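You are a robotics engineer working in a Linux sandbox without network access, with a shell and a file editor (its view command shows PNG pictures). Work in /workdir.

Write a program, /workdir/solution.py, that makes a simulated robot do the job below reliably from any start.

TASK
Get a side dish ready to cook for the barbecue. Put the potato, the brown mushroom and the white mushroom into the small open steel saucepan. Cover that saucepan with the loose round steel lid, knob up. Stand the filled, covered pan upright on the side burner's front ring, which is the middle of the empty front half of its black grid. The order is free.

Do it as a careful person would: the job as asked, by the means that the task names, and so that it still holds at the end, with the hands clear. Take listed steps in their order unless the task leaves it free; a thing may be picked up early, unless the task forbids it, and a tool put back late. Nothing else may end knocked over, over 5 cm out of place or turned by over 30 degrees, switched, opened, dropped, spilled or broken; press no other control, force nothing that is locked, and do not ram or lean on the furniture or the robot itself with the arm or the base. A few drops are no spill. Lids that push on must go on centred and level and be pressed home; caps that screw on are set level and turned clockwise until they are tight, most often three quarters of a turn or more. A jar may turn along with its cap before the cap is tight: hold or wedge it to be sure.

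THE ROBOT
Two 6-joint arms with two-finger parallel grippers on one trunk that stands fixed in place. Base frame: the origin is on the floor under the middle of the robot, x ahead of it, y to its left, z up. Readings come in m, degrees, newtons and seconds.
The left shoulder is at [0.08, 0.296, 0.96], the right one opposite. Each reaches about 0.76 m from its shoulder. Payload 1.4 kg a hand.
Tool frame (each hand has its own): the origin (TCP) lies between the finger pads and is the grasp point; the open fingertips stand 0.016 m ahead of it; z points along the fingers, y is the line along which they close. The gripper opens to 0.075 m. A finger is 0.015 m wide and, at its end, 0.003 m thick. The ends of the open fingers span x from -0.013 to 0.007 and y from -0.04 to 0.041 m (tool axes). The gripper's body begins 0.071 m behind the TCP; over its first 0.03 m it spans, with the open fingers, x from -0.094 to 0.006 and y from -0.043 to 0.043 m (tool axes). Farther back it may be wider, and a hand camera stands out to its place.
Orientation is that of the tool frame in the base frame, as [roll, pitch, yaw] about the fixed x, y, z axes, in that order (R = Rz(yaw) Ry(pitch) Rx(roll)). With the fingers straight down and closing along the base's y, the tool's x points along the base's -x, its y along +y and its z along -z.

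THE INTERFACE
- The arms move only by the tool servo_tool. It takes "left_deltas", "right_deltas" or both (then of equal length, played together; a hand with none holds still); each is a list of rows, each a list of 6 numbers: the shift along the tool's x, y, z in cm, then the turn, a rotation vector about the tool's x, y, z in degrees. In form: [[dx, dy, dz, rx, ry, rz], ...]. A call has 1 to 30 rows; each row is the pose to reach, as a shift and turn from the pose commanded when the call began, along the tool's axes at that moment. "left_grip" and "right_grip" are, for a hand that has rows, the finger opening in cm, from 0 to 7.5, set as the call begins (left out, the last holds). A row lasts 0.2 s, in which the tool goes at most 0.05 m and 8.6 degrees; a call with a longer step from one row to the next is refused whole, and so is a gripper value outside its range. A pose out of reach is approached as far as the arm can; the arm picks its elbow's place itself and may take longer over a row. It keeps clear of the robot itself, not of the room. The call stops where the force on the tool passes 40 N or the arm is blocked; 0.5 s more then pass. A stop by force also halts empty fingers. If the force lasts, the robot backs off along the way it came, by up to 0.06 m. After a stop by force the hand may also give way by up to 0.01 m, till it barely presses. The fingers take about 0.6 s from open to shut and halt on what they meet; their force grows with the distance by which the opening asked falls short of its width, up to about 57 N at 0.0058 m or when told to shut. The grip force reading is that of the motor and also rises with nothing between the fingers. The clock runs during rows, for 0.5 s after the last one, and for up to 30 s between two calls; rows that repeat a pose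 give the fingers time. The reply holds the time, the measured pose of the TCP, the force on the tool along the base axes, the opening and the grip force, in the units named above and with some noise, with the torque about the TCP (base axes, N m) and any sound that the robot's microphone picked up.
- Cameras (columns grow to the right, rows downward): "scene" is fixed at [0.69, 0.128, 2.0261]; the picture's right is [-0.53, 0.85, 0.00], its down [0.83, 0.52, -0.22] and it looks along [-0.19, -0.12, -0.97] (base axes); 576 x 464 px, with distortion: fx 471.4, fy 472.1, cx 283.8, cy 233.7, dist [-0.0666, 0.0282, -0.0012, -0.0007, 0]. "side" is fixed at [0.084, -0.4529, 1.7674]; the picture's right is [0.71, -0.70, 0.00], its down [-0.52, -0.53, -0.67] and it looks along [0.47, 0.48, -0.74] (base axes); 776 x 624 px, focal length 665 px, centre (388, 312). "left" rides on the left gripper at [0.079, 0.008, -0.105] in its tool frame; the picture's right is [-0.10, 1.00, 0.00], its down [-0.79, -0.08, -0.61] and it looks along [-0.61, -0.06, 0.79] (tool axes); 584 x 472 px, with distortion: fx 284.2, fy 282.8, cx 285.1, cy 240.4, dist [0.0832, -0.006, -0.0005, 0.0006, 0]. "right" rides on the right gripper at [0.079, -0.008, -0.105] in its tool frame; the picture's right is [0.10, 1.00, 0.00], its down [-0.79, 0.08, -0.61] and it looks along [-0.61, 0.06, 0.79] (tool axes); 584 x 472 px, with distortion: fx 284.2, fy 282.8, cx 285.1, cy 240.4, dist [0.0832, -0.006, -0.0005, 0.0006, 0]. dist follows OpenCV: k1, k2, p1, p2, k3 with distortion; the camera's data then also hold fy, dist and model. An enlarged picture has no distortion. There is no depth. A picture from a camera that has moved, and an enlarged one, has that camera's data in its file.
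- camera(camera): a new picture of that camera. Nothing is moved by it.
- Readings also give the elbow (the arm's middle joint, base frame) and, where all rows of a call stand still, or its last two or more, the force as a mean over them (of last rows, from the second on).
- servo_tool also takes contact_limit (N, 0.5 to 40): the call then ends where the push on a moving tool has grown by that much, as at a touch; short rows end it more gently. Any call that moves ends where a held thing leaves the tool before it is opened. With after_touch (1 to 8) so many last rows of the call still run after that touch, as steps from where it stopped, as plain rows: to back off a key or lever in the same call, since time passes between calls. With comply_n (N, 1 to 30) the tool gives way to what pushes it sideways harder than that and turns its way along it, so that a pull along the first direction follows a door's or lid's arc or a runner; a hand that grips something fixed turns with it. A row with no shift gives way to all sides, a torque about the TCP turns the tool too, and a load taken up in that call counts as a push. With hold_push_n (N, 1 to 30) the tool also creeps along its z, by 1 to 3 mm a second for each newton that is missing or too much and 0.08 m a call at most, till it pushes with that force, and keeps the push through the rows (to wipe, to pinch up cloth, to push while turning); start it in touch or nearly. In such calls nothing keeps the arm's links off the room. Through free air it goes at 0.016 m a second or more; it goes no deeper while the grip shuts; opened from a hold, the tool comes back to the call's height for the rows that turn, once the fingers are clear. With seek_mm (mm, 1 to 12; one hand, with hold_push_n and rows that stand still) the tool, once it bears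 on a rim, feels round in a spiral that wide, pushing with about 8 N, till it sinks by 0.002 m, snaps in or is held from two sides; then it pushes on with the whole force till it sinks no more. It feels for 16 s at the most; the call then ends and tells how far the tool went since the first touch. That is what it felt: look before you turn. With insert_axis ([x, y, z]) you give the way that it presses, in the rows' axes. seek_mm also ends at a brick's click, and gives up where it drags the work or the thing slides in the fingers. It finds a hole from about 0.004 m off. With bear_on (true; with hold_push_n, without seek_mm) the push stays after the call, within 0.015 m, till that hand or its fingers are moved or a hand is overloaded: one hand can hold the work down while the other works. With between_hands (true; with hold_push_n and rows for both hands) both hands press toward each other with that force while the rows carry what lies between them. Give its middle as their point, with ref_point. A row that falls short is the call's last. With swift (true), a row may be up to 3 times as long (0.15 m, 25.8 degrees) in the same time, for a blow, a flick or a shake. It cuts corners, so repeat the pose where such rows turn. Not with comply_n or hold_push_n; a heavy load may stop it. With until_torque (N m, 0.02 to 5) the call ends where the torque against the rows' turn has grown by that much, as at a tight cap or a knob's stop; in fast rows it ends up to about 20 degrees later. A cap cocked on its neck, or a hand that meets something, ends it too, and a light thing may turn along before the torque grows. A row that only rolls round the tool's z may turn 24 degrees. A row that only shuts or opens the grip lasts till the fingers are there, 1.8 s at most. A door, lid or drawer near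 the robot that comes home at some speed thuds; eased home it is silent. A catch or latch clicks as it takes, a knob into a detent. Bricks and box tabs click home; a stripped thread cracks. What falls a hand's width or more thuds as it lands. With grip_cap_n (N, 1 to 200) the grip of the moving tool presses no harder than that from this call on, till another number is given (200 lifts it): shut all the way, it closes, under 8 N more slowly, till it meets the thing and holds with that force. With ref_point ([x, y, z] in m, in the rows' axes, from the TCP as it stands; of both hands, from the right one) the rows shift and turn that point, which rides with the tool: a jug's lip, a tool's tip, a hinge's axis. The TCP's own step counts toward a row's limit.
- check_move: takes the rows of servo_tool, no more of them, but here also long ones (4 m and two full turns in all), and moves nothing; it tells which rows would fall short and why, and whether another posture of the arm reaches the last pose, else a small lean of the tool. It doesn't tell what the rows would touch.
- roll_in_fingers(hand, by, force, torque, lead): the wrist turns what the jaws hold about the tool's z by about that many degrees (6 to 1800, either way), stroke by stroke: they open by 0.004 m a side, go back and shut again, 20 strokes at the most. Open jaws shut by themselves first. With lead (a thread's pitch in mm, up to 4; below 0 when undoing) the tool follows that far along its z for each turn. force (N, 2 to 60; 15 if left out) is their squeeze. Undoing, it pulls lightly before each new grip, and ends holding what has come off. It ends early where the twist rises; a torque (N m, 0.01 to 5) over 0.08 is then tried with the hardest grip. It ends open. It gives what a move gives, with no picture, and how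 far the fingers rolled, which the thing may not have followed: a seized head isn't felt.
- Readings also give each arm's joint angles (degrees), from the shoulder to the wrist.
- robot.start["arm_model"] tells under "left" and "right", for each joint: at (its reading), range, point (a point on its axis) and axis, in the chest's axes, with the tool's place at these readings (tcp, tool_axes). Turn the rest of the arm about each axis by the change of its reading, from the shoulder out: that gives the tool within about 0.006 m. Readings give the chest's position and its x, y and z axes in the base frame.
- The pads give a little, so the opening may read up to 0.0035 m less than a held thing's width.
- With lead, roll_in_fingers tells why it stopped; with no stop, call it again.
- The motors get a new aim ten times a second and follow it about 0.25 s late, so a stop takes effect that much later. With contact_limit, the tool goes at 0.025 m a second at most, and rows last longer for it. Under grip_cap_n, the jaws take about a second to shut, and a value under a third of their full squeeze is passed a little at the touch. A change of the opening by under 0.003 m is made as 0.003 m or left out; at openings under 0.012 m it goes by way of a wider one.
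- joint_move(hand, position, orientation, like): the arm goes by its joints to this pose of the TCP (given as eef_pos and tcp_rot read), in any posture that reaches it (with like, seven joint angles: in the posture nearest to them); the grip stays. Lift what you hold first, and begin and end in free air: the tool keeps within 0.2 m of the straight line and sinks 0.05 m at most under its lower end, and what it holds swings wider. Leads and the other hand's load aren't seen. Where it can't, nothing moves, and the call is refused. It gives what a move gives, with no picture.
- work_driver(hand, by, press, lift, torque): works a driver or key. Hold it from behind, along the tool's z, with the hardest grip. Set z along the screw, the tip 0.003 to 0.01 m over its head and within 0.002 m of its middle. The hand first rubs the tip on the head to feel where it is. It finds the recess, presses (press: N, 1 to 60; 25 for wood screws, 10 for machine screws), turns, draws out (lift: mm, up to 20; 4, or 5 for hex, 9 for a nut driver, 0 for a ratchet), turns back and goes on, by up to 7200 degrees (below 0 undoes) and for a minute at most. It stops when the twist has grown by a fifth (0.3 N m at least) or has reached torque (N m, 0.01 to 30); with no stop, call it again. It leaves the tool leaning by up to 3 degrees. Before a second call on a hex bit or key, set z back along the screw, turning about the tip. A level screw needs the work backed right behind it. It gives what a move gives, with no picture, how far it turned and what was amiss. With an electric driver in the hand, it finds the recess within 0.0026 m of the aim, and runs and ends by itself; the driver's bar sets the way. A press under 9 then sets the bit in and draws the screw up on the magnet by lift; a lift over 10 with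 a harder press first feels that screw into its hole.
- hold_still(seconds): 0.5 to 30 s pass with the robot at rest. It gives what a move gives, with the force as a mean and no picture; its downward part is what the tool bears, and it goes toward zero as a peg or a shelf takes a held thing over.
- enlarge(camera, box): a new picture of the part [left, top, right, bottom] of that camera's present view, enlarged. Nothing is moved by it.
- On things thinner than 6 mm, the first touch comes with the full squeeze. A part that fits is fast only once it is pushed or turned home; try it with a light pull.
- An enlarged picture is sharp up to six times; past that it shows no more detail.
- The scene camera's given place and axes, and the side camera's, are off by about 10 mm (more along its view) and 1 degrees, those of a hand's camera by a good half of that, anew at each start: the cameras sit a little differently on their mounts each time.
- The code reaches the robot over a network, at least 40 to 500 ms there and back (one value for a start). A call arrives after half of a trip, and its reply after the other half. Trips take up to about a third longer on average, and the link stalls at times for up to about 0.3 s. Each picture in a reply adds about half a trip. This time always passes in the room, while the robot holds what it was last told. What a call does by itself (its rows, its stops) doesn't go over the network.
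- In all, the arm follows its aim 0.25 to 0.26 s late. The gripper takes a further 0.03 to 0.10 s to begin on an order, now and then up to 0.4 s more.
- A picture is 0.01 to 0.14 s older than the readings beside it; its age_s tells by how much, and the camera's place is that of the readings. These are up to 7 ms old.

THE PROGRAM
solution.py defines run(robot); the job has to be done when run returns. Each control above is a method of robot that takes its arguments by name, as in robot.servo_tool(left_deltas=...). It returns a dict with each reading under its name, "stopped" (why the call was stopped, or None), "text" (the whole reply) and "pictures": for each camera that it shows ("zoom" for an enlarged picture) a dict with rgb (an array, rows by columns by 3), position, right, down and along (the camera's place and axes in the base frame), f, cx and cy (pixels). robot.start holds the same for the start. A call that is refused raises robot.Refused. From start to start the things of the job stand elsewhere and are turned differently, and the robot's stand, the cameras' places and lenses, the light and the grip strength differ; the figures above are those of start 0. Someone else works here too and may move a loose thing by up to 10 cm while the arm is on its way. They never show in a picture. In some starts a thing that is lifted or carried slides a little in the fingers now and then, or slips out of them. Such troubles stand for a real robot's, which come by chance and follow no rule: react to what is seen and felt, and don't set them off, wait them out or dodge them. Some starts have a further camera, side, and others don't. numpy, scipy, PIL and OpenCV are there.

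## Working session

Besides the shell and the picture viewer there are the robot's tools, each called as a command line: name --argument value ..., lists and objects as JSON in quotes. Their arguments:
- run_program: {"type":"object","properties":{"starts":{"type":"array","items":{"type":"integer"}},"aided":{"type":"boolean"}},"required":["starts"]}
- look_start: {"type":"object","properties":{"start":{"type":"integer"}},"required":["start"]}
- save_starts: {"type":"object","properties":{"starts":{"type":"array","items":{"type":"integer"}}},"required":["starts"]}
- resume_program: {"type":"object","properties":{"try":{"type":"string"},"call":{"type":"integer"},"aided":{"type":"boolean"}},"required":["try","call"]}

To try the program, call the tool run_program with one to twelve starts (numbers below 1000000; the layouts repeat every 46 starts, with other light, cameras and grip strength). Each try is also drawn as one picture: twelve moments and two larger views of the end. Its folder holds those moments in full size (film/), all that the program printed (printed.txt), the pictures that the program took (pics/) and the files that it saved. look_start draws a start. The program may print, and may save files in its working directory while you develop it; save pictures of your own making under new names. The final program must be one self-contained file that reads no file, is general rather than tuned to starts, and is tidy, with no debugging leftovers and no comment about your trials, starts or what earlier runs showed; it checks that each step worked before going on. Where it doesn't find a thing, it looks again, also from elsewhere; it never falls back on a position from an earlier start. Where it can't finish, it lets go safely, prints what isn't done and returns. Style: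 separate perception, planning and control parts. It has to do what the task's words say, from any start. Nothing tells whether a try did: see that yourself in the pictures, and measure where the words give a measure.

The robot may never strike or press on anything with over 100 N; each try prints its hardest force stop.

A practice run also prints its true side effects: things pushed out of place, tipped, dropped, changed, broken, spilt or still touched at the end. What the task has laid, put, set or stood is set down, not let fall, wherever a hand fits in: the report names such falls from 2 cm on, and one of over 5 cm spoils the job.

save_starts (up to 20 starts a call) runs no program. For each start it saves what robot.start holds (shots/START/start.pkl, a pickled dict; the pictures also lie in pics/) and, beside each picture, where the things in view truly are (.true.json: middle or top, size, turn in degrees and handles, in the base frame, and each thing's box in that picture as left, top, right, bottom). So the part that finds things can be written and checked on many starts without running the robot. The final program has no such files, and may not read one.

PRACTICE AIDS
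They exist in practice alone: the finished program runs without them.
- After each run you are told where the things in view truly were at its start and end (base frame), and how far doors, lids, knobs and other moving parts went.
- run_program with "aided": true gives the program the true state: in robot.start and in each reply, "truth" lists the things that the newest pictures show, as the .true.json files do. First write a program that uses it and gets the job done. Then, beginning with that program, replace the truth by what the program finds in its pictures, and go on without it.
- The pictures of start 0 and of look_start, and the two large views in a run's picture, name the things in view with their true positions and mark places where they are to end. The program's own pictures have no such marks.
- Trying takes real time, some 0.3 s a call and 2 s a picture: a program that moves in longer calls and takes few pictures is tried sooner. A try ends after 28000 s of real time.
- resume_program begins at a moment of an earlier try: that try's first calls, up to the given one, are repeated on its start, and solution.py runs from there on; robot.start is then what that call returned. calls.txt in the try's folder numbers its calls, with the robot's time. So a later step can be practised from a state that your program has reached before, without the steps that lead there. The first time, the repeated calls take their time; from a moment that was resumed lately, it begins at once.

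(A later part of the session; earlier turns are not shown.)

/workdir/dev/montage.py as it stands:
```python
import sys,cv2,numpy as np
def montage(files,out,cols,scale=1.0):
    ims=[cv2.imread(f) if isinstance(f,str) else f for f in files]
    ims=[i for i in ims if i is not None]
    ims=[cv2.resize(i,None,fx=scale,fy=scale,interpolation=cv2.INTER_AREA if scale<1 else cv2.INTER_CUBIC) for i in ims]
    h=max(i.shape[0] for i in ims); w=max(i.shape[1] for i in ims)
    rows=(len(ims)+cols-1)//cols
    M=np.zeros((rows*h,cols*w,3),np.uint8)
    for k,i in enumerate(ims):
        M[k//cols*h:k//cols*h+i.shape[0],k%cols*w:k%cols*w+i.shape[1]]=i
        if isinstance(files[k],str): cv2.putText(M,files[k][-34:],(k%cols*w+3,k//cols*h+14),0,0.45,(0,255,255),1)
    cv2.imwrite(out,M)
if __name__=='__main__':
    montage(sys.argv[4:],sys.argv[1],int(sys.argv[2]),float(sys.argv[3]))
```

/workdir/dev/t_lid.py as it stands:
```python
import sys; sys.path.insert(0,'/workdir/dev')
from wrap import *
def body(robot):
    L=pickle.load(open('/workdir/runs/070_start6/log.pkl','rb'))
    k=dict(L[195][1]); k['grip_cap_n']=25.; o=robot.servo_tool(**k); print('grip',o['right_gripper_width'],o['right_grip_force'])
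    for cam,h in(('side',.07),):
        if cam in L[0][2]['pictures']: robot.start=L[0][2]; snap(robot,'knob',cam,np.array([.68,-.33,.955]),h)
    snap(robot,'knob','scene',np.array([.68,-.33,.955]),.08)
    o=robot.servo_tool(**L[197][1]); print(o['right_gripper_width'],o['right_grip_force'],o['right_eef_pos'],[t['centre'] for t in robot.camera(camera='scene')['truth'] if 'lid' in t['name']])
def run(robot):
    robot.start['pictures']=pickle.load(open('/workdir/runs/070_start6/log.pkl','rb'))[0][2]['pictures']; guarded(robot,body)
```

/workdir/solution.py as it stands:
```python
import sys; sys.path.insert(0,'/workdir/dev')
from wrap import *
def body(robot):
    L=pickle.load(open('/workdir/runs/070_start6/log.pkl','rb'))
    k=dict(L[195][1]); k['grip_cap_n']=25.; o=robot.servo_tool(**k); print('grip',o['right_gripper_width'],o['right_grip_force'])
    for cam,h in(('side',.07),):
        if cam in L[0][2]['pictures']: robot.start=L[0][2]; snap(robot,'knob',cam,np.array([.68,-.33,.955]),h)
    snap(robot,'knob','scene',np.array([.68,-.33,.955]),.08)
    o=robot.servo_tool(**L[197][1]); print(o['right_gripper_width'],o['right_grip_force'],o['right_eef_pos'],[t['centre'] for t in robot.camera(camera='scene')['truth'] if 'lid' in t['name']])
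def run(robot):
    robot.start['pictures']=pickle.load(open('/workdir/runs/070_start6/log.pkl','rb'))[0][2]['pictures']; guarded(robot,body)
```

```bash
cd /workdir; ls runs/071_start6/*.jpg; python3 dev/montage.py /tmp/v.png 2 0.8 runs/071_start6/snap_*.jpg; python3 - <<'EOF'
s=open('dev/t_lid.py').read()
s=s.replace("k=dict(L[195][1]); k['grip_cap_n']=25.;","robot.servo_tool(right_deltas=[[.2,0,.3,0,0,0],[.4,0,.6,0,0,0],[.4,0,.6,0,0,0]]); k=dict(L[195][1]);")
open('dev/t_lid.py','w').write(s)
EOF
cp dev/t_lid.py solution.py; cat /tmp/bg.txt
```

```text
runs/071_start6/snap_002_knob.jpg
runs/071_start6/snap_003_knob.jpg
180 first shift (array([-2, -1,  0,  1]), array([  4,  60, 115,   1])) old wrong []
odd []
6 sau WRONG(v100) lid WRONG(v100) | 94 whi missed(v100) | 119 lid WRONG(v100) | 144 sau missed(v100) | 136
```

View /tmp/v.png

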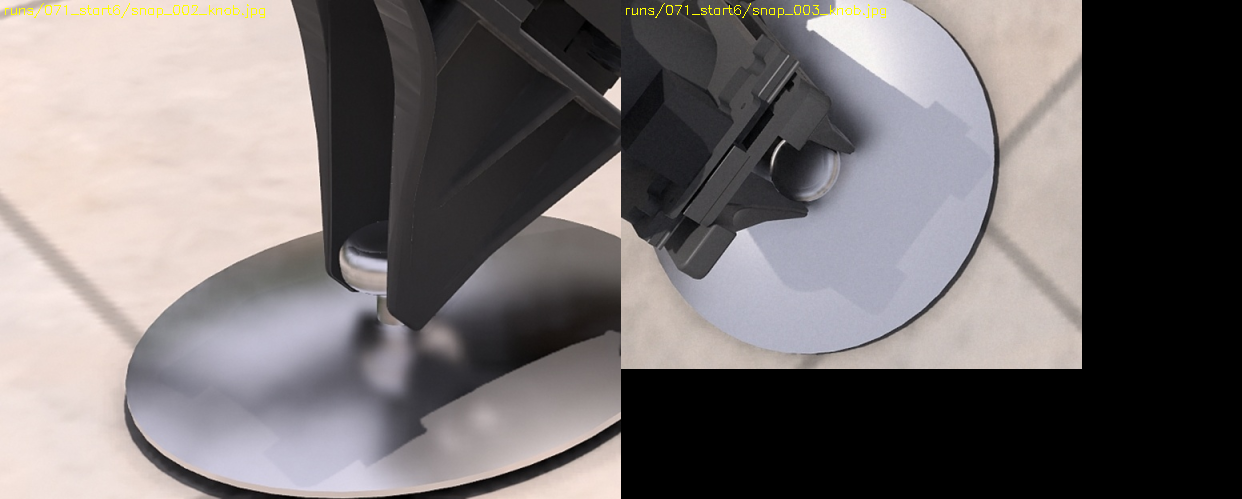

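resume_program --try "070_start6" --call 194 --aided true

```text
start 6: the program ran to its end; ended at 442 s after 6 calls; force stops 0; side effects: saucepan lid is still touched; picture: runs/072_start6/film.png
truly, at the start (base frame, m): mushroom middle [0.453, 0.082, 0.942], turned -45.0 degrees; small saucepan middle [0.406, -0.049, 0.986], turned -167.0 degrees; mushroom middle [0.531, 0.1, 0.942], turned -45.0 degrees; potato middle [0.612, -0.161, 0.946], turned -120.0 degrees; small saucepan lid middle [0.68, -0.33, 0.939], turned 132.0 degrees; front ring top [0.493, 0.333, 0.948], turned -77.0 degrees; side burner igniter button middle [0.319, 0.318, 0.828], slid to -0.0 (shut 0.0, open 0.005); front ring knob middle [0.292, 0.375, 0.761], turned to 0.0 degrees (shut 0.0, open 180.0); rear ring knob middle [0.32, 0.254, 0.766], turned to 0.0 degrees (shut 0.0, open 180.0); pan support middle [0.661, 0.382, 0.911], turned -77.0 degrees
truly, at the end (base frame, m): mushroom middle [0.507, 0.366, 0.973], turned 13.0 degrees; small saucepan middle [0.45, 0.323, 1.014], turned -166.0 degrees; mushroom middle [0.5, 0.328, 0.998], turned -34.0 degrees; potato middle [0.56, 0.342, 0.978], turned -132.0 degrees; small saucepan lid middle [0.577, -0.004, 0.969], turned 125.0 degrees; front ring top [0.493, 0.333, 0.948], turned -77.0 degrees; pan support middle [0.661, 0.382, 0.911], turned -77.0 degrees
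truly, parts that move: side burner igniter button slides from 0 (shut) to 5 (open) mm: -0 at the start, -0 to -0 on the way, -0 at the end; front ring knob turns from 0 (shut) to 180 (open) degrees: 0 at the start, 0 to 0 on the way, 0 at the end; rear ring knob turns from 0 (shut) to 180 (open) degrees: 0 at the start, 0 to 0 on the way, 0 at the end
grip 0.0267 55.3
0.0267 54.7 [0.5729, 0.0031, 0.992] [[0.577, -0.004, 0.969]]
cpu 0 clock 441.2 calls 7
```

```bash
cd /workdir && wc -l src/*.py && cat src/b_shapes.py
```

```text
   191 src/a_geometry.py
   427 src/b_shapes.py
   330 src/c_vision.py
   318 src/d_world.py
   361 src/e_planning.py
   142 src/f_control.py
   366 src/g_job.py
  2135 total


# ----------------------------------------------------------------------------------------------
# Shapes: the outline that a camera sees, and the distance that a hand must keep
# ----------------------------------------------------------------------------------------------

COUNTER = 0.92
ANY_EDGE, BROWN_INSIDE, DARK_INSIDE, BRIGHT_INSIDE, SHADOW_OUTSIDE = range(5)


def edge(points, tangents, outward, eye, cue):
    """Outline rows: a point, its outward normal across the line of sight, and the kind of edge."""
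    normals = unit(np.cross(tangents, points - eye))
    normals *= np.where(np.sum(normals * outward, axis=-1) < 0, -1, 1)[:, None]
    return np.column_stack([points, normals, np.full(len(points), cue)])


def spokes(count, start=0.0, end=2 * np.pi):
    angles = start + (np.arange(count) + 0.5) / count * (end - start)
    return np.column_stack([np.cos(angles), np.sin(angles), np.zeros(count)])


def ring_points(radius, height, count):
    return radius * spokes(count) + height * UP


def line_points(corners, spacing):
    """Evenly spaced points along a broken line."""
    corners = np.asarray(corners, float)
    along = np.concatenate([[0], np.cumsum(norm(np.diff(corners, axis=0)))])
    stops = np.linspace(0, along[-1], int(np.ceil(along[-1] / spacing)) + 1)
    return np.column_stack([np.interp(stops, along, corners[:, k]) for k in range(3)])


def ring_edge(radius, height, eye, count, cue=ANY_EDGE, facing=0.0, half_arc=np.pi):
    """A level circle about the z axis, or an arc of it that is centred `facing` from the eye's side."""
    middle = np.arctan2(eye[1], eye[0]) + facing
    rays = spokes(count, middle - half_arc, middle + half_arc)
    return edge(radius * rays + height * UP, np.cross(UP, rays), rays, eye, cue)


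def line_edge(start, end, outward, eye, count, cue=ANY_EDGE):
    start, end = np.asarray(start, float), np.asarray(end, float)
    points = start + (np.arange(count)[:, None] + 0.5) / count * (end - start)
    return edge(points, end - start, outward, eye, cue)


def tube_edge(start, end, half_width, half_height, eye, count):
    """Both flanks of a tube with an oval section."""
    rows = line_edge(start, end, UP, eye, count)
    scale = np.array([half_height, half_width, half_height])
    flank = np.zeros_like(rows)
    flank[:, :3] = scale * unit(scale * rows[:, 3:6])
    return np.vstack([rows + flank, rows * [1, 1, 1, -1, -1, -1, 1] - flank])


def convex_edge(surface, eye, count, cue):
    """The silhouette of a convex body that is given by dense surface points."""
    sight = unit(surface.mean(axis=0) - eye)
    across = unit(np.cross(sight, [0.3, 0.5, 0.1] + UP))
    rays = spokes(count)[:, :2] @ np.array([across, np.cross(sight, across)])
    flat = (surface - eye) / ((surface - eye) @ sight)[:, None]
    return edge(surface[np.argmax(flat @ rays.T, axis=0)], np.cross(sight, rays), rays, eye, cue)


def sphere_points(count):
    height = 1 - (2 * np.arange(count) + 1) / count
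    angle = np.arange(count) * np.pi * (3 - np.sqrt(5))
    radius = np.sqrt(1 - height ** 2)
    return np.column_stack([radius * np.cos(angle), radius * np.sin(angle), height])


def box_distance(*excess):
    """Distance to a box or a cylinder, from how far a point lies beyond each pair of its faces."""
    outside = np.sqrt(sum(np.maximum(e, 0) ** 2 for e in excess))
    return outside + np.minimum(functools.reduce(np.maximum, excess), 0)


def segment_distance(points, start, end):
    along = np.clip((points - start) @ (end - start) / np.sum((end - start) ** 2), 0, 1)
    return norm(points - start - along[..., None] * (end - start))


class Thing:
    """A rigid thing. Subclasses give, in its own frame, local_outline, local_distance and a hull."""
    rest_height = outline_height = 0.0
    stays_level, soft_width = False, None
    weight_point = np.zeros(3)
    headings = (0.0,)
    unrest, creep, roughness = spread(4, 1, 1, 3), spread(1, 1, 1.5, 1.5), 1.0 * MM

    def __init__(self, name, pose=None):
        self.name, self.pose = name, pose

    def at(self, pose):
        other = copy.copy(self)
        other.pose = pose
        return other

    def resting(self, x, y, yaw=0.0, floor=COUNTER):
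        return self.at(shift(x, y, floor + self.rest_height) @ turn("z", yaw))

    @property
    def position(self):
        return self.pose[:3, 3]

    @property
    def spot(self):
        """The point at which to look."""
        return self.position

    @property
    def extent(self):
        return norm(self.hull).max()

    def to_local(self, points):
        return (points - self.position) @ self.pose[:3, :3]

    def distance(self, points):
        return self.local_distance(self.to_local(points))

    def tumbled(self):
        """The shape to expect once the thing may have rolled."""
        return self

    def shows_in(self, picture):
        """Whether a picture has the thing's colour at its place."""
        return True

    def overlaps(self, other):
        return norm((self.position - other.position)[:2]) < 0.8 * (self.footprint + other.footprint)


class Vegetable(Thing):
    """A rounded body about its middle; a squareness over 2 makes it boxier than an ellipsoid."""
    unrest, creep = spread(8, 4, 10, 12), Thing.creep * [1, 0.25, 1, 1, 1, 1]

    def __init__(self, name, brown):
        super().__init__(name)
        self.brown = brown
        self.surface = self.surface_points(2500)
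        self.hull = np.vstack([self.surface_points(70), ring_points(0.008, -self.rest_height, 4)])
        self.width, self.footprint = 2 * self.radii[1], self.radii[1]

    def shows_in(self, picture):
        brightness, brownness = picture.tint(carry(self.pose, self.hull / 2))
        return brownness > 0.25 if self.brown else abs(brownness) < 0.25 and brightness > -0.15

    def overlaps(self, other):
        inside = isinstance(other, Pan) and norm((self.position - other.position)[:2]) < Pan.BORE - 0.018
        return super().overlaps(other) and not inside

    def grip_points(self, along):
        return (2 * along[:, None] - 1) * [self.radii[0] - self.radii[1], 0, 0]

    def grip_cost(self, tools):
        """Fingers that close on a slant make a round body roll in them."""
        return (tools[:, 2, 1] / 0.45) ** 2 + (tools[:, 0, 3] / 0.025) ** 2

    def gauge(self, scaled):
        length, girth = np.abs(scaled[..., 0]), norm(scaled[..., 1:])
        return (length ** self.squareness + girth ** self.squareness) ** (1 / self.squareness) + 1e-9

    def surface_points(self, count):
        rays = sphere_points(count)
        return rays / self.gauge(rays)[:, None] * self.radii

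    def local_outline(self, eye):
        return convex_edge(self.surface, eye, 48, BROWN_INSIDE if self.brown else ANY_EDGE)

    def local_distance(self, points):
        scaled = points / self.radii
        gauge, girth = self.gauge(scaled), norm(scaled[..., 1:]) + 1e-9
        lengthwise = (np.abs(scaled[..., 0]) / gauge) ** (self.squareness - 1) / self.radii[0]
        crosswise = (girth / gauge) ** (self.squareness - 1) * norm(scaled[..., 1:] / self.radii[1:]) / girth
        return (gauge - 1) / (np.hypot(lengthwise, crosswise) + 1e-9)


class Potato(Vegetable):
    radii, squareness, rest_height = np.array([45, 31.5, 26.5]) * MM, 2.6, 26.5 * MM
    weight, squeeze = 1.6, 20.0
    headings = np.arange(0, 180, 15) * DEG


class Mushroom(Vegetable):
    """The cap; the short stem under it only raises it."""
    radii, squareness, rest_height = np.array([24.7, 24.7, 18]) * MM, 2.0, 26 * MM
    weight, soft_width = 0.3, 2 * radii[1]

    def tumbled(self):
        return TumbledMushroom(self.name, self.brown).at(self.pose)


class TumbledMushroom(Mushroom):
    """A mushroom that lies in any way is roughly a ball."""
    radii, rest_height, roughness = np.full(3, 22.5 * MM), 22.5 * MM, 2.2 * MM


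class Lid(Thing):
    """The lid: its origin is under its middle, level with the low lip on which it stands."""
    RIM, LIP, DOME, KNOB, KNOB_HEIGHT, KNOB_THICKNESS = np.array([74, 3.5, 17, 14.2, 34.5, 9]) * MM
    hull = np.vstack([ring_points(RIM, 0, 36), ring_points(RIM / 2, 0, 8), [[0, 0, 0], [0, 0, 0.039]]])
    knob_surface = np.vstack([ring_points(r * MM, h * MM, 40) for r, h in ((14.2, 31), (14.2, 37), (12, 39), (7, 25))])
    dome_surface = np.vstack([ring_points(r * MM, (17 - 10.5 * (r / 74) ** 2) * MM, 120) for r in range(74, 0, -9)])
    width, footprint, stays_level, squeeze, weight = 2 * KNOB, RIM, True, 200.0, 1.8

    def grip_points(self, along):
        return np.tile(self.KNOB_HEIGHT * UP, (len(along), 1))

    def grip_cost(self, tools):
        return (tools[:, 2, 1] / 0.25) ** 2

    def overlaps(self, other):
        return super().overlaps(other) and self.position[2] < other.position[2] + Pan.HEIGHT / 2

    def local_outline(self, eye):
        knob = convex_edge(self.knob_surface, eye, 20, ANY_EDGE)
        knob = knob[knob[:, 2] > 0.028]
        near = ring_edge(self.RIM, self.LIP, eye, 28, SHADOW_OUTSIDE, half_arc=1.3)
        far = convex_edge(self.dome_surface, eye, 64, ANY_EDGE)
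        far = far[(far[:, :2] @ unit(eye[:2]) < 0.02) | (far[:, 2] > 2.2 * self.LIP)]
        return np.vstack([near, far, knob])

    def local_distance(self, points):
        radius, height = norm(points[..., :2]), points[..., 2]
        top = self.DOME - (self.DOME - 2 * self.LIP) * np.minimum(radius / self.RIM, 1) ** 2
        knob = box_distance(radius - self.KNOB, np.abs(height - self.KNOB_HEIGHT) - self.KNOB_THICKNESS / 2)
        return np.minimum(box_distance(radius - self.RIM, np.maximum(height - top, -height)), knob)


class Pan(Thing):
    """The saucepan: its origin is under the middle of its base and its handle runs along x.

    Once the lid is on it, the two count as one thing.
    """
    RIM, WALL, BORE, HEIGHT, FLOOR = np.array([72, 69, 67, 86, 3]) * MM
    HANDLE = np.array([[69, 0, 68], [146, 0, 108], [258, 0, 128]]) * MM
    HANDLE_WIDTH, HANDLE_THICKNESS = 17 * MM, 8 * MM
    hull = np.vstack([ring_points(WALL, 0, 20), ring_points(RIM, HEIGHT, 20), line_points(HANDLE, 0.02)])
    width, stays_level, squeeze = HANDLE_WIDTH, True, 200.0
    FILLED_WEIGHT, weight_point, creep = 7.8, np.array([11, 0, 45]) * MM, Thing.creep * [1, 1, 1, 1, 2, 1]
    headings, outline_height, footprint = np.arange(0, 360, 4.5) * DEG, HEIGHT, RIM
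    lid = None

    @property
    def weight(self):
        return self.FILLED_WEIGHT + (self.lid.weight if self.lid else 0)

    def grip_points(self, along):
        return resampled(self.HANDLE, 0.5 + 0.4 * along)

    def grip_cost(self, tools):
        """The handle should lie deep in the fingers, which close from above and below it; else the pan swivels."""
        lengthwise = unit(self.HANDLE[1] - self.HANDLE[0])
        askew = np.sum(np.square(tools[:, :3, 1] @ np.array([lengthwise, [0, 1, 0]]).T / [0.1, 0.05]), axis=1)
        shallow = np.maximum(5 * MM - tools[:, 1, 3] * np.sign(tools[:, 1, 2]), 0)
        return askew + (shallow / (4 * MM)) ** 2 + ((tools[:, 0, 3] - 0.105) / 0.03) ** 2

    def top_outline(self, eye):
        if self.lid is None and eye[2] < self.HEIGHT + 0.05 * norm(eye[:2]):
            return ring_edge(self.WALL, self.HEIGHT, eye, 24, half_arc=1.1)
        if self.lid is None:
            return np.vstack([ring_edge(self.BORE, self.HEIGHT - MM, eye, 20, half_arc=1.0),
                              ring_edge(self.RIM, self.HEIGHT - MM, eye, 44, facing=np.pi, half_arc=np.pi - 1.0)])
        rows = self.lid.local_outline(self.lid.to_local(eye))
        return np.column_stack([carry(self.lid.pose, rows[:, :3]), rows[:, 3:6] @ self.lid.pose[:3, :3].T, rows[:, 6]])

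    def local_outline(self, eye):
        root, bend, end = self.HANDLE
        section = 0.45 * self.HANDLE_WIDTH, 0.5 * self.HANDLE_THICKNESS
        rows = [self.top_outline(eye), tube_edge(0.8 * root + 0.2 * bend, bend, *section, eye, 8),
                tube_edge(bend, end, *section, eye, 10), line_edge(end - [0, 0.007, 0], end + [0, 0.007, 0], end, eye, 4)]
        if norm(eye[:2]) > 0.6 * abs(eye[2]) + self.RIM:
            flank = np.arccos(self.WALL / norm(eye[:2]))
            rows.append(ring_edge(self.WALL - 3 * MM, 1.5 * MM, eye, 16, SHADOW_OUTSIDE, half_arc=0.7 * flank))
            for ray in spokes(2, -2 * flank, 2 * flank) @ turn("z", np.arctan2(eye[1], eye[0]))[:3, :3].T:
                rows.append(line_edge(self.WALL * ray + 0.012 * UP, self.WALL * ray + 0.075 * UP, ray, eye, 8))
        return np.vstack(rows)

    def overlaps(self, other):
        return other.overlaps(self)

    def holds(self, thing):
        return norm(self.to_local(thing.position)[:2]) < self.BORE

    def is_closed_by(self, lid):
        offset = lid.position - self.position - self.HEIGHT * UP
        return norm(offset[:2]) < 6.5 * MM and abs(offset[2]) < 15 * MM

    def local_distance(self, points):
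        parts = [self.body_distance(norm(points[..., :2]), points[..., 2])]
        parts += [segment_distance(points, *self.HANDLE[k:k + 2]) - self.HANDLE_WIDTH / 2 for k in (0, 1)]
        return np.minimum.reduce(parts + ([self.lid.distance(points)] if self.lid else []))

    def body_distance(self, radius, height):
        return box_distance(radius - self.RIM, height - self.HEIGHT)


class HollowPan(Pan):
    """The pan for a hand that goes into it; its wall counts as so thick that no part of the hand passes through."""

    def body_distance(self, radius, height):
        wall = box_distance(np.maximum(self.BORE - radius, radius - self.RIM - 0.014), height - self.HEIGHT)
        return np.minimum(wall, box_distance(radius - self.WALL, height - self.FLOOR))


class Burner(Thing):
    """The side burner in its counter: the origin is the middle of the grid's top and x runs to its back."""
    rest_height = 28 * MM
    CROSS_BARS = np.linspace(-0.28, 0.28, 13)
    LONG_BARS = np.array([-0.15, -0.075, 0.075, 0.15])
    BAR = 8 * MM
    FRONT_RING = np.array([-0.172, -0.008, 0.0])
    COUNTER_EDGE = -0.31
    extent = np.inf
    headings = np.arange(-60, 90, 2.5) * DEG

    @property
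    def ring(self):
        return carry(self.pose, self.FRONT_RING[None])[0]

    spot = ring

    def from_edges(self, points):
        """How far points lie inside the free counter."""
        x, y, _ = np.moveaxis(self.to_local(points), -1, 0)
        return np.minimum(x - self.COUNTER_EDGE, -0.195 - y)

    def floor_under(self, point):
        x, y, _ = self.to_local(point)
        return COUNTER + self.rest_height * (abs(x) < 0.286 and abs(y) < 0.156)

    def is_work_area(self, point):
        """Whether a point is over the free counter or the front half of the grid."""
        x, y, _ = self.to_local(point)
        return x > self.COUNTER_EDGE - 0.015 and (y < -0.2 or x < 0 and y < 0.3)

    def local_outline(self, eye):
        """Both flanks of the bars of the grid's front half."""
        bars = [([x, -0.15, 0], [x, 0.15, 0], [1, 0, 0], 8) for x in self.CROSS_BARS[:7]]
        bars += [([self.CROSS_BARS[0], y, 0], [0, y, 0], [0, 1, 0], 6) for y in self.LONG_BARS]
        return np.vstack([line_edge(start + flank, end + flank, flank, eye, count, BRIGHT_INSIDE)
                          for start, end, across, count in bars
                          for flank in np.outer([-self.BAR / 2, self.BAR / 2], across)])

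    def local_distance(self, points):
        """To the grid, its steel frame, the counter, the control panel, the rear half and the grill."""
        x, y, z = np.moveaxis(points, -1, 0)
        return np.minimum.reduce([box_distance(-0.286 - x, np.abs(y) - 0.156, z),
                                  box_distance(-0.32 - x, np.abs(y) - 0.195, z + 0.02),
                                  box_distance(self.COUNTER_EDGE - x, z + self.rest_height),
                                  box_distance(-0.42 - x, np.abs(y) - 0.2, z + 0.085),
                                  box_distance(0.04 - x, -0.1 - y, z - 0.17),
                                  np.maximum(0.53 * (x + 0.35) - 0.85 * (y - 0.32), -0.5 - x)])


def clearance(points, obstacles, radii=0.0):
    """The smallest gap between each set of balls and the obstacles."""
    gaps = np.full(points.shape[:-1], 0.06)
    for thing in obstacles:
        near = norm(points - thing.position) < thing.extent + 0.06
        gaps[near] = np.minimum(gaps[near], thing.distance(points[near]))
    return (gaps - radii).min(axis=-1)


def make_things():
    things = [Burner("side burner"), Pan("saucepan"), Lid("lid"), Potato("potato", brown=True),
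              Mushroom("brown mushroom", brown=True), Mushroom("white mushroom", brown=False)]
    return {thing.name: thing for thing in things}


class Gripper:
    """The hand in its tool frame. A finger's y is counted outward from its inner face."""
    WIDE = 0.075
    FRONT_RIDGE = np.array([[6.5, 3, 16], [6.5, 7.9, -11], [6.5, 23.5, -48], [6.5, 23.5, -62]]) * MM
    BACK_RIDGE = np.array([[-2.5, 0, 16], [-18, 0.4, 0], [-37, 1.8, -20], [-55, 3.7, -35], [-73, 0, -45],
                           [-92, 0, -50], [-92, 0, -66]]) * MM
    CAMERA = np.array([86, 0, -114]) * MM

    @classmethod
    @functools.lru_cache()
    def finger_points(cls, opening):
        """Points along the edges of both fingers."""
        thickness = np.interp(-cls.BACK_RIDGE[:, 2], -cls.FRONT_RIDGE[:, 2], cls.FRONT_RIDGE[:, 1])
        outer_back = cls.BACK_RIDGE * [1, 0, 1] + thickness[:, None] * [0, 1, 0]
        pad = np.array([[6.5, 0, 16], [6.5, 0, 2], [6.5, 0, -12], [6.5, 0, -30], [-3, 0, 16], [-3, 0, 4],
                        [-3, 0, -8], [-11, 0, 7], [-17, 0, -2], [-15, 0, -16], [-28, 0, -12]]) * MM
        finger = np.vstack([line_points(cls.FRONT_RIDGE, 9 * MM), line_points(outer_back[:6], 16 * MM), pad])
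        finger[:, 1] += opening / 2
        return np.vstack([finger, finger * [1, -1, 1]])

    @classmethod
    @functools.lru_cache()
    def body_balls(cls):
        """Centres and radii of balls that outline the gripper's body, its camera and the wrist."""
        frame = np.array([[0, -39, -64], [0, 39, -64], [-86, 39, -64], [-86, -39, -64], [0, -39, -64]]) * MM
        parts = [(line_points(frame, 18 * MM), 9 * MM), (line_points(frame[:2] - 0.02 * UP, 20 * MM), 9 * MM),
                 (line_points([[0, 0, -0.116], cls.CAMERA], 15 * MM), 12 * MM), (cls.CAMERA[None], 22 * MM),
                 (line_points([[-0.044, 0, -0.11], [-0.044, 0, -0.19]], 30 * MM), 33 * MM)]
        return np.vstack([p for p, _ in parts]), np.concatenate([np.full(len(p), r) for p, r in parts])

    @classmethod
    def finger_outline(cls, opening, eye):
        rows = []
        for side in (-1, 1):
            front, back = ((ridge + [0, opening / 2, 0]) * [1, side, 1] for ridge in (cls.FRONT_RIDGE, cls.BACK_RIDGE))
            rows += [line_edge(front[k], front[k + 1], [0, side, 0], eye, 10, DARK_INSIDE) for k in (0, 1)]
            rows += [line_edge(back[k], back[k + 1], [0, -side, 0], eye, 5, DARK_INSIDE) for k in (0, 1, 2)]
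            rows.append(line_edge(front[0], front[0] - [0, side * 2 * MM, 0], UP, eye, 3, DARK_INSIDE))
        return np.vstack(rows)

    @classmethod
    def convex_parts(cls, opening):
        finger = np.vstack([cls.FRONT_RIDGE, cls.BACK_RIDGE, cls.FRONT_RIDGE * [1, 0, 1],
                            [[-0.092, 0.0235, -0.05], [-0.092, 0.0235, -0.066]]]) + [0, opening / 2, 0]
        body = np.array([[x, y, z] for x in (6, -92) for y in (-45, 45) for z in (-56, -85)]) * MM
        return [finger, finger * [1, -1, 1], body]


def arm_balls(hand, joints):
    """Centres (..., n, 3) and radii of balls that outline the upper arm, the forearm and the wrist."""
    frames = link_frames(hand, joints)
    parts = [carry(frames[1], np.linspace(0.4, 1, 4)[:, None] * UP * UPPER_ARM),
             carry(frames[2], np.linspace(0, 1, 6)[:, None] * UP * FOREARM[2] + [FOREARM[0], 0, 0]),
             carry(frames[4], np.array([[-0.055, 0, 0], [0, 0, 0]]))]
    centres = np.concatenate(parts, axis=-2)
    return centres, np.full(centres.shape[-2], 0.045)
```

```bash
cd /workdir && cat src/e_planning.py
```

```text
# ----------------------------------------------------------------------------------------------
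# Planning: grasps, placements and ways that the arms can reach and that touch nothing
# ----------------------------------------------------------------------------------------------

RANDOM = np.random.default_rng(0)


def minimise(cost, low, high, size=90, rounds=45, guess=None):
    """Differential evolution in a box; cost takes a stack of parameter rows."""
    pool = RANDOM.uniform(low, high, (8 * size, len(low)))
    if guess is not None:
        pool = guess + np.linspace(0, 1, len(pool))[:, None] * (pool - guess)
    costs = cost(pool)
    for _ in range(rounds):
        order = np.argsort(costs)[:size]
        pool, costs = pool[order], costs[order]
        leader, first, second = (pool[RANDOM.integers(n, size=size)] for n in (size // 5, size, size))
        trial = pool + RANDOM.uniform(0.3, 0.9, (size, 1)) * (leader - pool + first - second)
        trial = np.clip(np.where(RANDOM.random(pool.shape) < 0.9, trial, pool), low, high)
        trial_costs = cost(trial)
        pool = np.where((trial_costs < costs)[:, None], trial, pool)
        costs = np.minimum(trial_costs, costs)
    return costs.min(), pool[np.argmin(costs)]


def strain(margin, wanted):
    """Nothing where a margin is as large as wanted, 1 where half of it is left, and steep from there."""
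    missing = 2 * np.maximum(1 - margin / wanted, 0)
    return np.where(missing < 2, 0.5 * (missing ** 2 + missing ** 4), 18 * missing - 26)


def arm_strain(hand, poses, opening, obstacles, gaps):
    """The strain of reach and of clearance; gaps are those wanted for the fingers and for the rest of the arm."""
    joints, room = solve_joints(hand, poses)
    fingers = Gripper.finger_points(opening)
    body, body_radii = Gripper.body_balls()
    arm, arm_radii = arm_balls(hand, joints)
    rest = clearance(np.concatenate([carry(poses, body), arm], axis=-2), obstacles, np.r_[body_radii, arm_radii])
    reach = strain(room - 2 * MM, 8 * MM) + np.maximum(1 - room / (25 * MM), 0) ** 2
    return reach + strain(clearance(carry(poses, fingers), obstacles), gaps[0]) + strain(rest, gaps[1])


def sag_strain(hand, poses, load, grips):
    """The robot takes an arm for blocked if it rests too far below its command."""
    joints = solve_joints(hand, poses)[0]
    commands = joints - sag(hand, joints, carry(grips, load.weight_point[None])[..., 0, :], load.weight)
    return strain(0.078 - norm(forward(hand, commands)[..., :3, 3] - poses[..., :3, 3]), 0.035)


def passage_cost(hand, inner, outer, opening, obstacles, gaps, load=None, grip=None):
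    """The cost of the straight passage between a pose at a thing and one away from it, for stacks of both."""
    poses = between(inner, outer, (0, 0.18, 0.38, 0.58, 0.78, 1))
    cost = arm_strain(hand, poses, opening, obstacles, gaps)
    if load is not None:
        wanted = np.array([2, 4, 4, 5, 6, 10])[:, None] * MM
        cost += strain(clearance(carry(raised(poses, 3 * MM) @ grip, load.hull), obstacles), wanted)
    return 0.5 * cost.max(axis=0) + 0.5 * cost[0]


def pitched(hand, poses, angle):
    """The poses turned about their own origins so that the fingers point farther out from the arm's base."""
    ray = poses[..., :3, 3] - ARM_BASE[hand]
    facing = turn("z", np.arctan2(ray[..., 1], ray[..., 0]))
    result = facing @ turn("y", -angle) @ np.swapaxes(facing, -1, -2) @ poses
    result[..., :3, 3] = poses[..., :3, 3]
    return result


def drawn_back(hand, poses, back, up):
    ray = unit((poses[..., :3, 3] - ARM_BASE[hand]) * [1, 1, 0])
    return shift(-back * ray[..., 0], -back * ray[..., 1], up) @ poses


def lifted(hand, pose, back, up):
    """The pose drawn back and raised, with the fingers turned outward as far as the arm's reach asks for."""
    options = pitched(hand, np.array([drawn_back(hand, pose, back, up)] * 13), np.arange(13) * 2 * DEG)
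    return options[np.argmax(np.minimum(solve_joints(hand, options)[1], 6 * MM))]


class Pick:
    """A family of grasps: the hand's turn, the place in the fingers and the side from which it comes."""
    STAND_OFF, GAPS = 0.06, (6 * MM, 12 * MM)
    low = np.array([-130 * DEG, 0, -118 * DEG, -7 * MM, -12 * MM, 0, -50 * DEG, 0])
    high = np.array([130 * DEG, 100 * DEG, 118 * DEG, 0, 8 * MM, 1, 30 * DEG, 25 * DEG])
    steps = np.array([8 * DEG, 4 * DEG, 8 * DEG, MM, MM, 0.1, 5 * DEG, 3 * DEG])

    def __init__(self, world, hand, name):
        self.world, self.hand, self.name = world, hand, name
        self.opening = min(world[name].width + 0.022, Gripper.WIDE)

    def poses(self, rows):
        """The hand's poses at the thing and at the stand-off from which it comes."""
        thing = self.world[self.name]
        yaw, tilt, roll, across, ahead, along, side, pitch = rows.T
        centres = carry(thing.pose, thing.grip_points(along))
        grasps = shift(*centres.T) @ tool_turn(yaw, tilt, roll) @ shift(-across, 0, -ahead)
        stand_offs = grasps @ shift(self.STAND_OFF * np.sin(side), 0, -self.STAND_OFF * np.cos(side))
        return grasps, pitched(self.hand, stand_offs, pitch)

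    def cost(self, rows):
        thing, (grasps, stand_offs) = self.world[self.name], self.poses(rows)
        _, _, _, across, ahead, _, side, pitch = rows.T
        manner = ((across + 4 * MM) / (6 * MM)) ** 2 + ((ahead + 3 * MM) / (12 * MM)) ** 2 + 0.3 * side ** 2 + pitch ** 2
        view = strain(carry(grasps, Gripper.CAMERA[None])[:, 0, 2] - COUNTER - 0.01, 0.025)
        return (manner + view + thing.grip_cost(inverse(thing.pose) @ grasps)
                + passage_cost(self.hand, grasps, stand_offs, self.opening, self.world.standing(), self.GAPS))


class Place:
    """A family of placements. Subclasses give the thing's poses, their cost and the level at which it comes to rest.

    The last two numbers of a row tell how far the entry is drawn back and turned outward.
    """
    base, GAPS, LOOSENING = "side burner", (6 * MM, 14 * MM), 18 * MM

    def __init__(self, world, hand, name):
        self.world, self.hand, self.name = world, hand, name
        self.opening = min(world[name].width + self.LOOSENING, Gripper.WIDE)

    def poses(self, rows, grips=None):
        """The hand's poses at the release and at the entry."""
        goals = self.goals(rows)
        releases = goals @ inverse(self.world.arms[self.hand].grip if grips is None else grips)
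        entries = drawn_back(self.hand, releases, rows[:, -2], self.rise(goals))
        return releases, pitched(self.hand, entries, rows[:, -1])

    def obstacles(self):
        return self.world.standing(self.name)

    def rise(self, goals):
        return 0.04

    def exits(self, releases, entries):
        return releases @ shift(0, 0, -0.06)

    def cost(self, rows, grips=None):
        grips = self.world.arms[self.hand].grip if grips is None else grips
        thing, obstacles = self.world[self.name], self.obstacles()
        releases, entries = self.poses(rows, grips)
        manner = (rows[:, -2] / 0.1) ** 2 + rows[:, -1] ** 2
        leaving = arm_strain(self.hand, self.exits(releases, entries), self.opening, obstacles, self.GAPS)
        return (manner + self.goal_cost(self.goals(rows)) + sag_strain(self.hand, entries, thing, grips) + 0.3 * leaving
                + passage_cost(self.hand, releases, entries, self.opening, obstacles, self.GAPS, thing, grips))


class IntoPan(Place):
    """As deep in the pan as the hand can go."""
    base, words, GAPS, LOOSENING = "saucepan", "in the saucepan", (4 * MM, 8 * MM), 7 * MM
    low = np.array([-0.043, -0.043, 0, -2 * np.pi, -40 * DEG, -40 * DEG, 0, 0])
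    high = np.array([0.043, 0.043, 0.06, 2 * np.pi, 40 * DEG, 40 * DEG, 0.06, 30 * DEG])
    steps = np.array([6 * MM, 6 * MM, 8 * MM, 15 * DEG, 15 * DEG, 15 * DEG, 10 * MM, 4 * DEG])

    def obstacles(self):
        hollow = HollowPan("saucepan", self.world["saucepan"].pose)
        return self.world.standing(self.name, "saucepan") + [hollow] + self.world.contents()

    def floor(self):
        """The pose of the thing when it stands in the middle of the empty pan."""
        return shift(*self.world["saucepan"].position + (Pan.FLOOR + self.world[self.name].rest_height) * UP)

    def goals(self, rows):
        x, y, height, yaw, roll, pitch = rows[:, :6].T
        return self.floor() @ shift(x, y, height) @ turn("z", yaw) @ turn("y", pitch) @ turn("x", roll)

    def rise(self, goals):
        return self.floor()[2, 3] + Pan.HEIGHT + 0.014 - goals[:, 2, 3]

    def exits(self, releases, entries):
        return entries

    def rest_level(self, goals):
        return self.floor()[2, 3]


class PotatoIntoPan(IntoPan):
    """To one side, so that the mushrooms find room beside it."""

    def goal_cost(self, goals):
        middle = inverse(goals) @ self.floor()
        crowding = np.maximum(0.018 - np.abs(middle[:, 1, 3]), 0) / 0.009
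        return ((goals[:, 2, 3] - self.floor()[2, 3]) / 0.010) ** 2 + (lean(goals) / (30 * DEG)) ** 2 + crowding ** 2


class MushroomIntoPan(IntoPan):
    """By the wall, where it comes to lie low and, if it is the first, leaves a low place for the second."""
    BALL, ROUND = 0.023, Pan.BORE - 0.026

    def __init__(self, world, hand, name):
        super().__init__(world, hand, name)
        contents = world.contents()
        spots = world["saucepan"].position + self.ROUND * spokes(72, -np.pi, np.pi)
        heights = np.arange(Pan.FLOOR + self.BALL, 0.13, 0.002)
        columns = spots[:, None, None] + heights[:, None, None] * UP
        rests = np.max(np.where(clearance(columns, contents) < self.BALL, heights, heights[0]), axis=1)
        apart = norm(spots[:, None] - spots) > 2.15 * self.BALL
        highest = np.maximum(rests, np.where(apart, rests, np.inf).min(axis=1)) if len(contents) < 2 else rests
        self.rests = rests + world["saucepan"].position[2]
        self.spot_costs = 3 * strain(Pan.HEIGHT - self.BALL - highest + 0.004, 0.025) + (rests - heights[0]) / 0.02

    def look_up(self, table, goals):
        offsets = goals - self.floor()
        spots = (np.arctan2(offsets[..., 1, 3], offsets[..., 0, 3]) + np.pi) / (2 * np.pi) * len(table) - 0.5
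        return np.interp(spots, np.arange(len(table)), table, period=len(table))

    def rest_level(self, goals):
        return self.look_up(self.rests, goals)

    def goal_cost(self, goals):
        radius, fall = norm((goals - self.floor())[:, :2, 3]), goals[:, 2, 3] - self.rest_level(goals)
        return (self.look_up(self.spot_costs, goals) + ((radius - self.ROUND) / 0.007) ** 2 + (fall / 0.009) ** 2
                + (lean(goals) / (50 * DEG)) ** 2)


class OnSpot(Place):
    """Level on a spot, and turned as little as the arm allows."""
    EASY_TURN = 120 * DEG
    low, high = np.array([-2 * np.pi, 0, 0]), np.array([2 * np.pi, 0.03, 0])
    steps = np.array([10 * DEG, 10 * MM, DEG])

    def goals(self, rows):
        return shift(*self.spot()) @ turn("z", rows[:, 0])

    def rest_level(self, goals):
        return self.spot()[2]

    def goal_cost(self, goals):
        return (wrap(heading(goals) - heading(self.world[self.name].pose)) / self.EASY_TURN) ** 2


class OnPan(OnSpot):
    base, words = "saucepan", "on the saucepan"
    high = np.array([2 * np.pi, 0.04, 8 * DEG])

    def spot(self):
        return self.world["saucepan"].position + Pan.HEIGHT * UP


class OnRing(OnSpot):
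    words, LOOSENING, EASY_TURN = "on the front ring", 32 * MM, 35 * DEG

    def spot(self):
        return self.world["side burner"].ring


class OnCounter(Place):
    """On a free part of the counter where the hand can take the thing again with ease."""
    low, high = np.array([0.35, -0.7, -2 * np.pi, 0, 0]), np.array([0.9, 0.4, 2 * np.pi, 0.04, 10 * DEG])
    steps = np.array([5 * MM, 5 * MM, 10 * DEG, 10 * MM, 3 * DEG])

    def goals(self, rows):
        return shift(rows[:, 0], rows[:, 1], self.rest_level(None)) @ turn("z", rows[:, 2])

    def rest_level(self, goals):
        return COUNTER + self.world[self.name].rest_height

    def goal_cost(self, goals):
        thing, spots = self.world[self.name], goals[:, :3, 3]
        rays = (spots - ARM_BASE[self.hand]) * [1, 1, 0]
        askew = np.sum(unit(rays) * goals[:, :3, 1], axis=1) * isinstance(thing, Potato)
        return (((norm(rays) - 0.54) / 0.06) ** 2 + (askew / 0.4) ** 2 + (norm(spots - thing.position) / 0.25) ** 2
                + strain(self.world.room_for(thing, goals), 0.035))


class ForOtherHand(OnCounter):
    """On a free part of the counter from which the other hand can take the thing."""

    def goal_cost(self, goals):
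        thing, spots = self.world[self.name], goals[:, :3, 3]
        farther = np.max([norm(spots - base) for base in ARM_BASE.values()], axis=0)
        return (np.maximum(farther - 0.56, 0) / 0.08) ** 2 + strain(self.world.room_for(thing, goals), 0.025)


class Transfer:
    """A family of grasps, each together with the placement that follows it."""

    def __init__(self, world, hand, name, place_kind):
        self.pick, self.place = pick, place = Pick(world, hand, name), place_kind(world, hand, name)
        self.world, self.hand, self.name, self.opening = world, hand, name, pick.opening
        self.low, self.high = np.r_[pick.low, place.low], np.r_[pick.high, place.high]
        self.steps = np.r_[pick.steps, place.steps]

    def split(self, rows):
        return np.split(rows, [len(Pick.low)], axis=-1)

    def poses(self, rows):
        return self.pick.poses(self.split(rows)[0])

    def cost(self, rows):
        pick_rows, place_rows = self.split(rows)
        grips = inverse(self.pick.poses(pick_rows)[0]) @ self.world[self.name].pose
        return self.pick.cost(pick_rows) + self.place.cost(place_rows, grips)


class Slide:
    """A family of ways to draw a far lid nearer: the fingertips nip the near edge of its knob from above and below."""
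    name, opening, SQUEEZE, GAPS = "lid", 0.025, 10.0, (6 * MM, 12 * MM)
    KNOB_PLACE, WANTED_RADIUS = np.array([2, 0, 19]) * MM, 0.63
    low, high = np.array([-130, 60, -100, -45]) * DEG, np.array([130, 82, 100, 45]) * DEG
    steps = np.array([8, 4, 5, 5]) * DEG

    def __init__(self, world, hand):
        self.world, self.hand = world, hand

    def poses(self, rows):
        knob = self.world["lid"].position + (Lid.KNOB_HEIGHT - 2 * MM) * UP
        nips = shift(*knob) @ tool_turn(*rows[:, :3].T) @ shift(*-self.KNOB_PLACE)
        return nips, nips @ shift(0, 0, -0.05)

    def pulls(self, rows):
        ray = (self.world["lid"].position - ARM_BASE[self.hand]) * [1, 1, 0]
        length = max(norm(ray) - self.WANTED_RADIUS, 0.03)
        return shift(*(turn("z", rows[:, 3])[:, :3, :3] @ unit(ray) * -length).T)

    def cost(self, rows):
        (nips, stand_offs), pulls = self.poses(rows), self.pulls(rows)
        lid, others = self.world["lid"], self.world.standing("lid")
        manner = ((np.abs(rows[:, 2]) - 90 * DEG) / (5 * DEG)) ** 2 + ((rows[:, 1] - 75 * DEG) / (10 * DEG)) ** 2
        return (manner + (rows[:, 3] / (30 * DEG)) ** 2 + strain(self.world.room_for(lid, pulls @ lid.pose), 0.03)
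                + passage_cost(self.hand, nips, stand_offs, self.opening, others, self.GAPS)
                + passage_cost(self.hand, pulls @ nips, pulls @ stand_offs, self.opening, others, self.GAPS))


def plan(family):
    """The cost and the row of the best member of a family."""
    return minimise(family.cost, family.low, family.high, rounds=7 * len(family.low))


def replan(family, row):
    """The cost and the row of the best member of a family near a given one, by what is known now."""
    low, high = np.maximum(family.low, row - family.steps), np.minimum(family.high, row + family.steps)
    return minimise(lambda rows: family.cost(rows) + 0.1 * np.sum(((rows - row) / family.steps) ** 2, axis=1),
                    low, high, size=30, rounds=20, guess=row)


def plan_way(hand, start, end, opening, obstacles, load=None, grip=None):
    """Poses from start to end: a straight line in the joints, bowed so as to keep clear of things."""
    first, last = solve_joints(hand, np.array([start, end]))[0]

    def ways(rows, count):
        part = np.linspace(0, 1, count)[:, None, None]
        bows = np.sin(np.pi * part) * rows[:, :6] + 0.5 * np.sin(2 * np.pi * part) * rows[:, 6:]
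        return first + part * (last - first) + bows

    def cost(rows):
        joints = ways(rows, 26)[1:-1]
        poses = forward(hand, joints)
        total = arm_strain(hand, poses, opening, obstacles, (20 * MM, 24 * MM))
        total += strain(joints[..., 2] - JOINT_LOW[2], 10 * DEG)
        if load is not None:
            total += strain(clearance(carry(poses @ grip, load.hull), obstacles), 18 * MM)
            total += load.stays_level * (lean(poses @ grip) / (6 * DEG)) ** 2
        return total.max(axis=0) + total.mean(axis=0) + np.sum(rows ** 2, axis=1)

    best = np.zeros(12)
    least = cost(best[None])[0]
    if least > 0.2:
        reach = np.tile([15, 25, 30, 30, 20, 25], 2) * DEG
        least, best = minimise(cost, -reach, reach, size=40, rounds=35, guess=best)
    return least, forward(hand, ways(best[None], 40)[:, 0])
```

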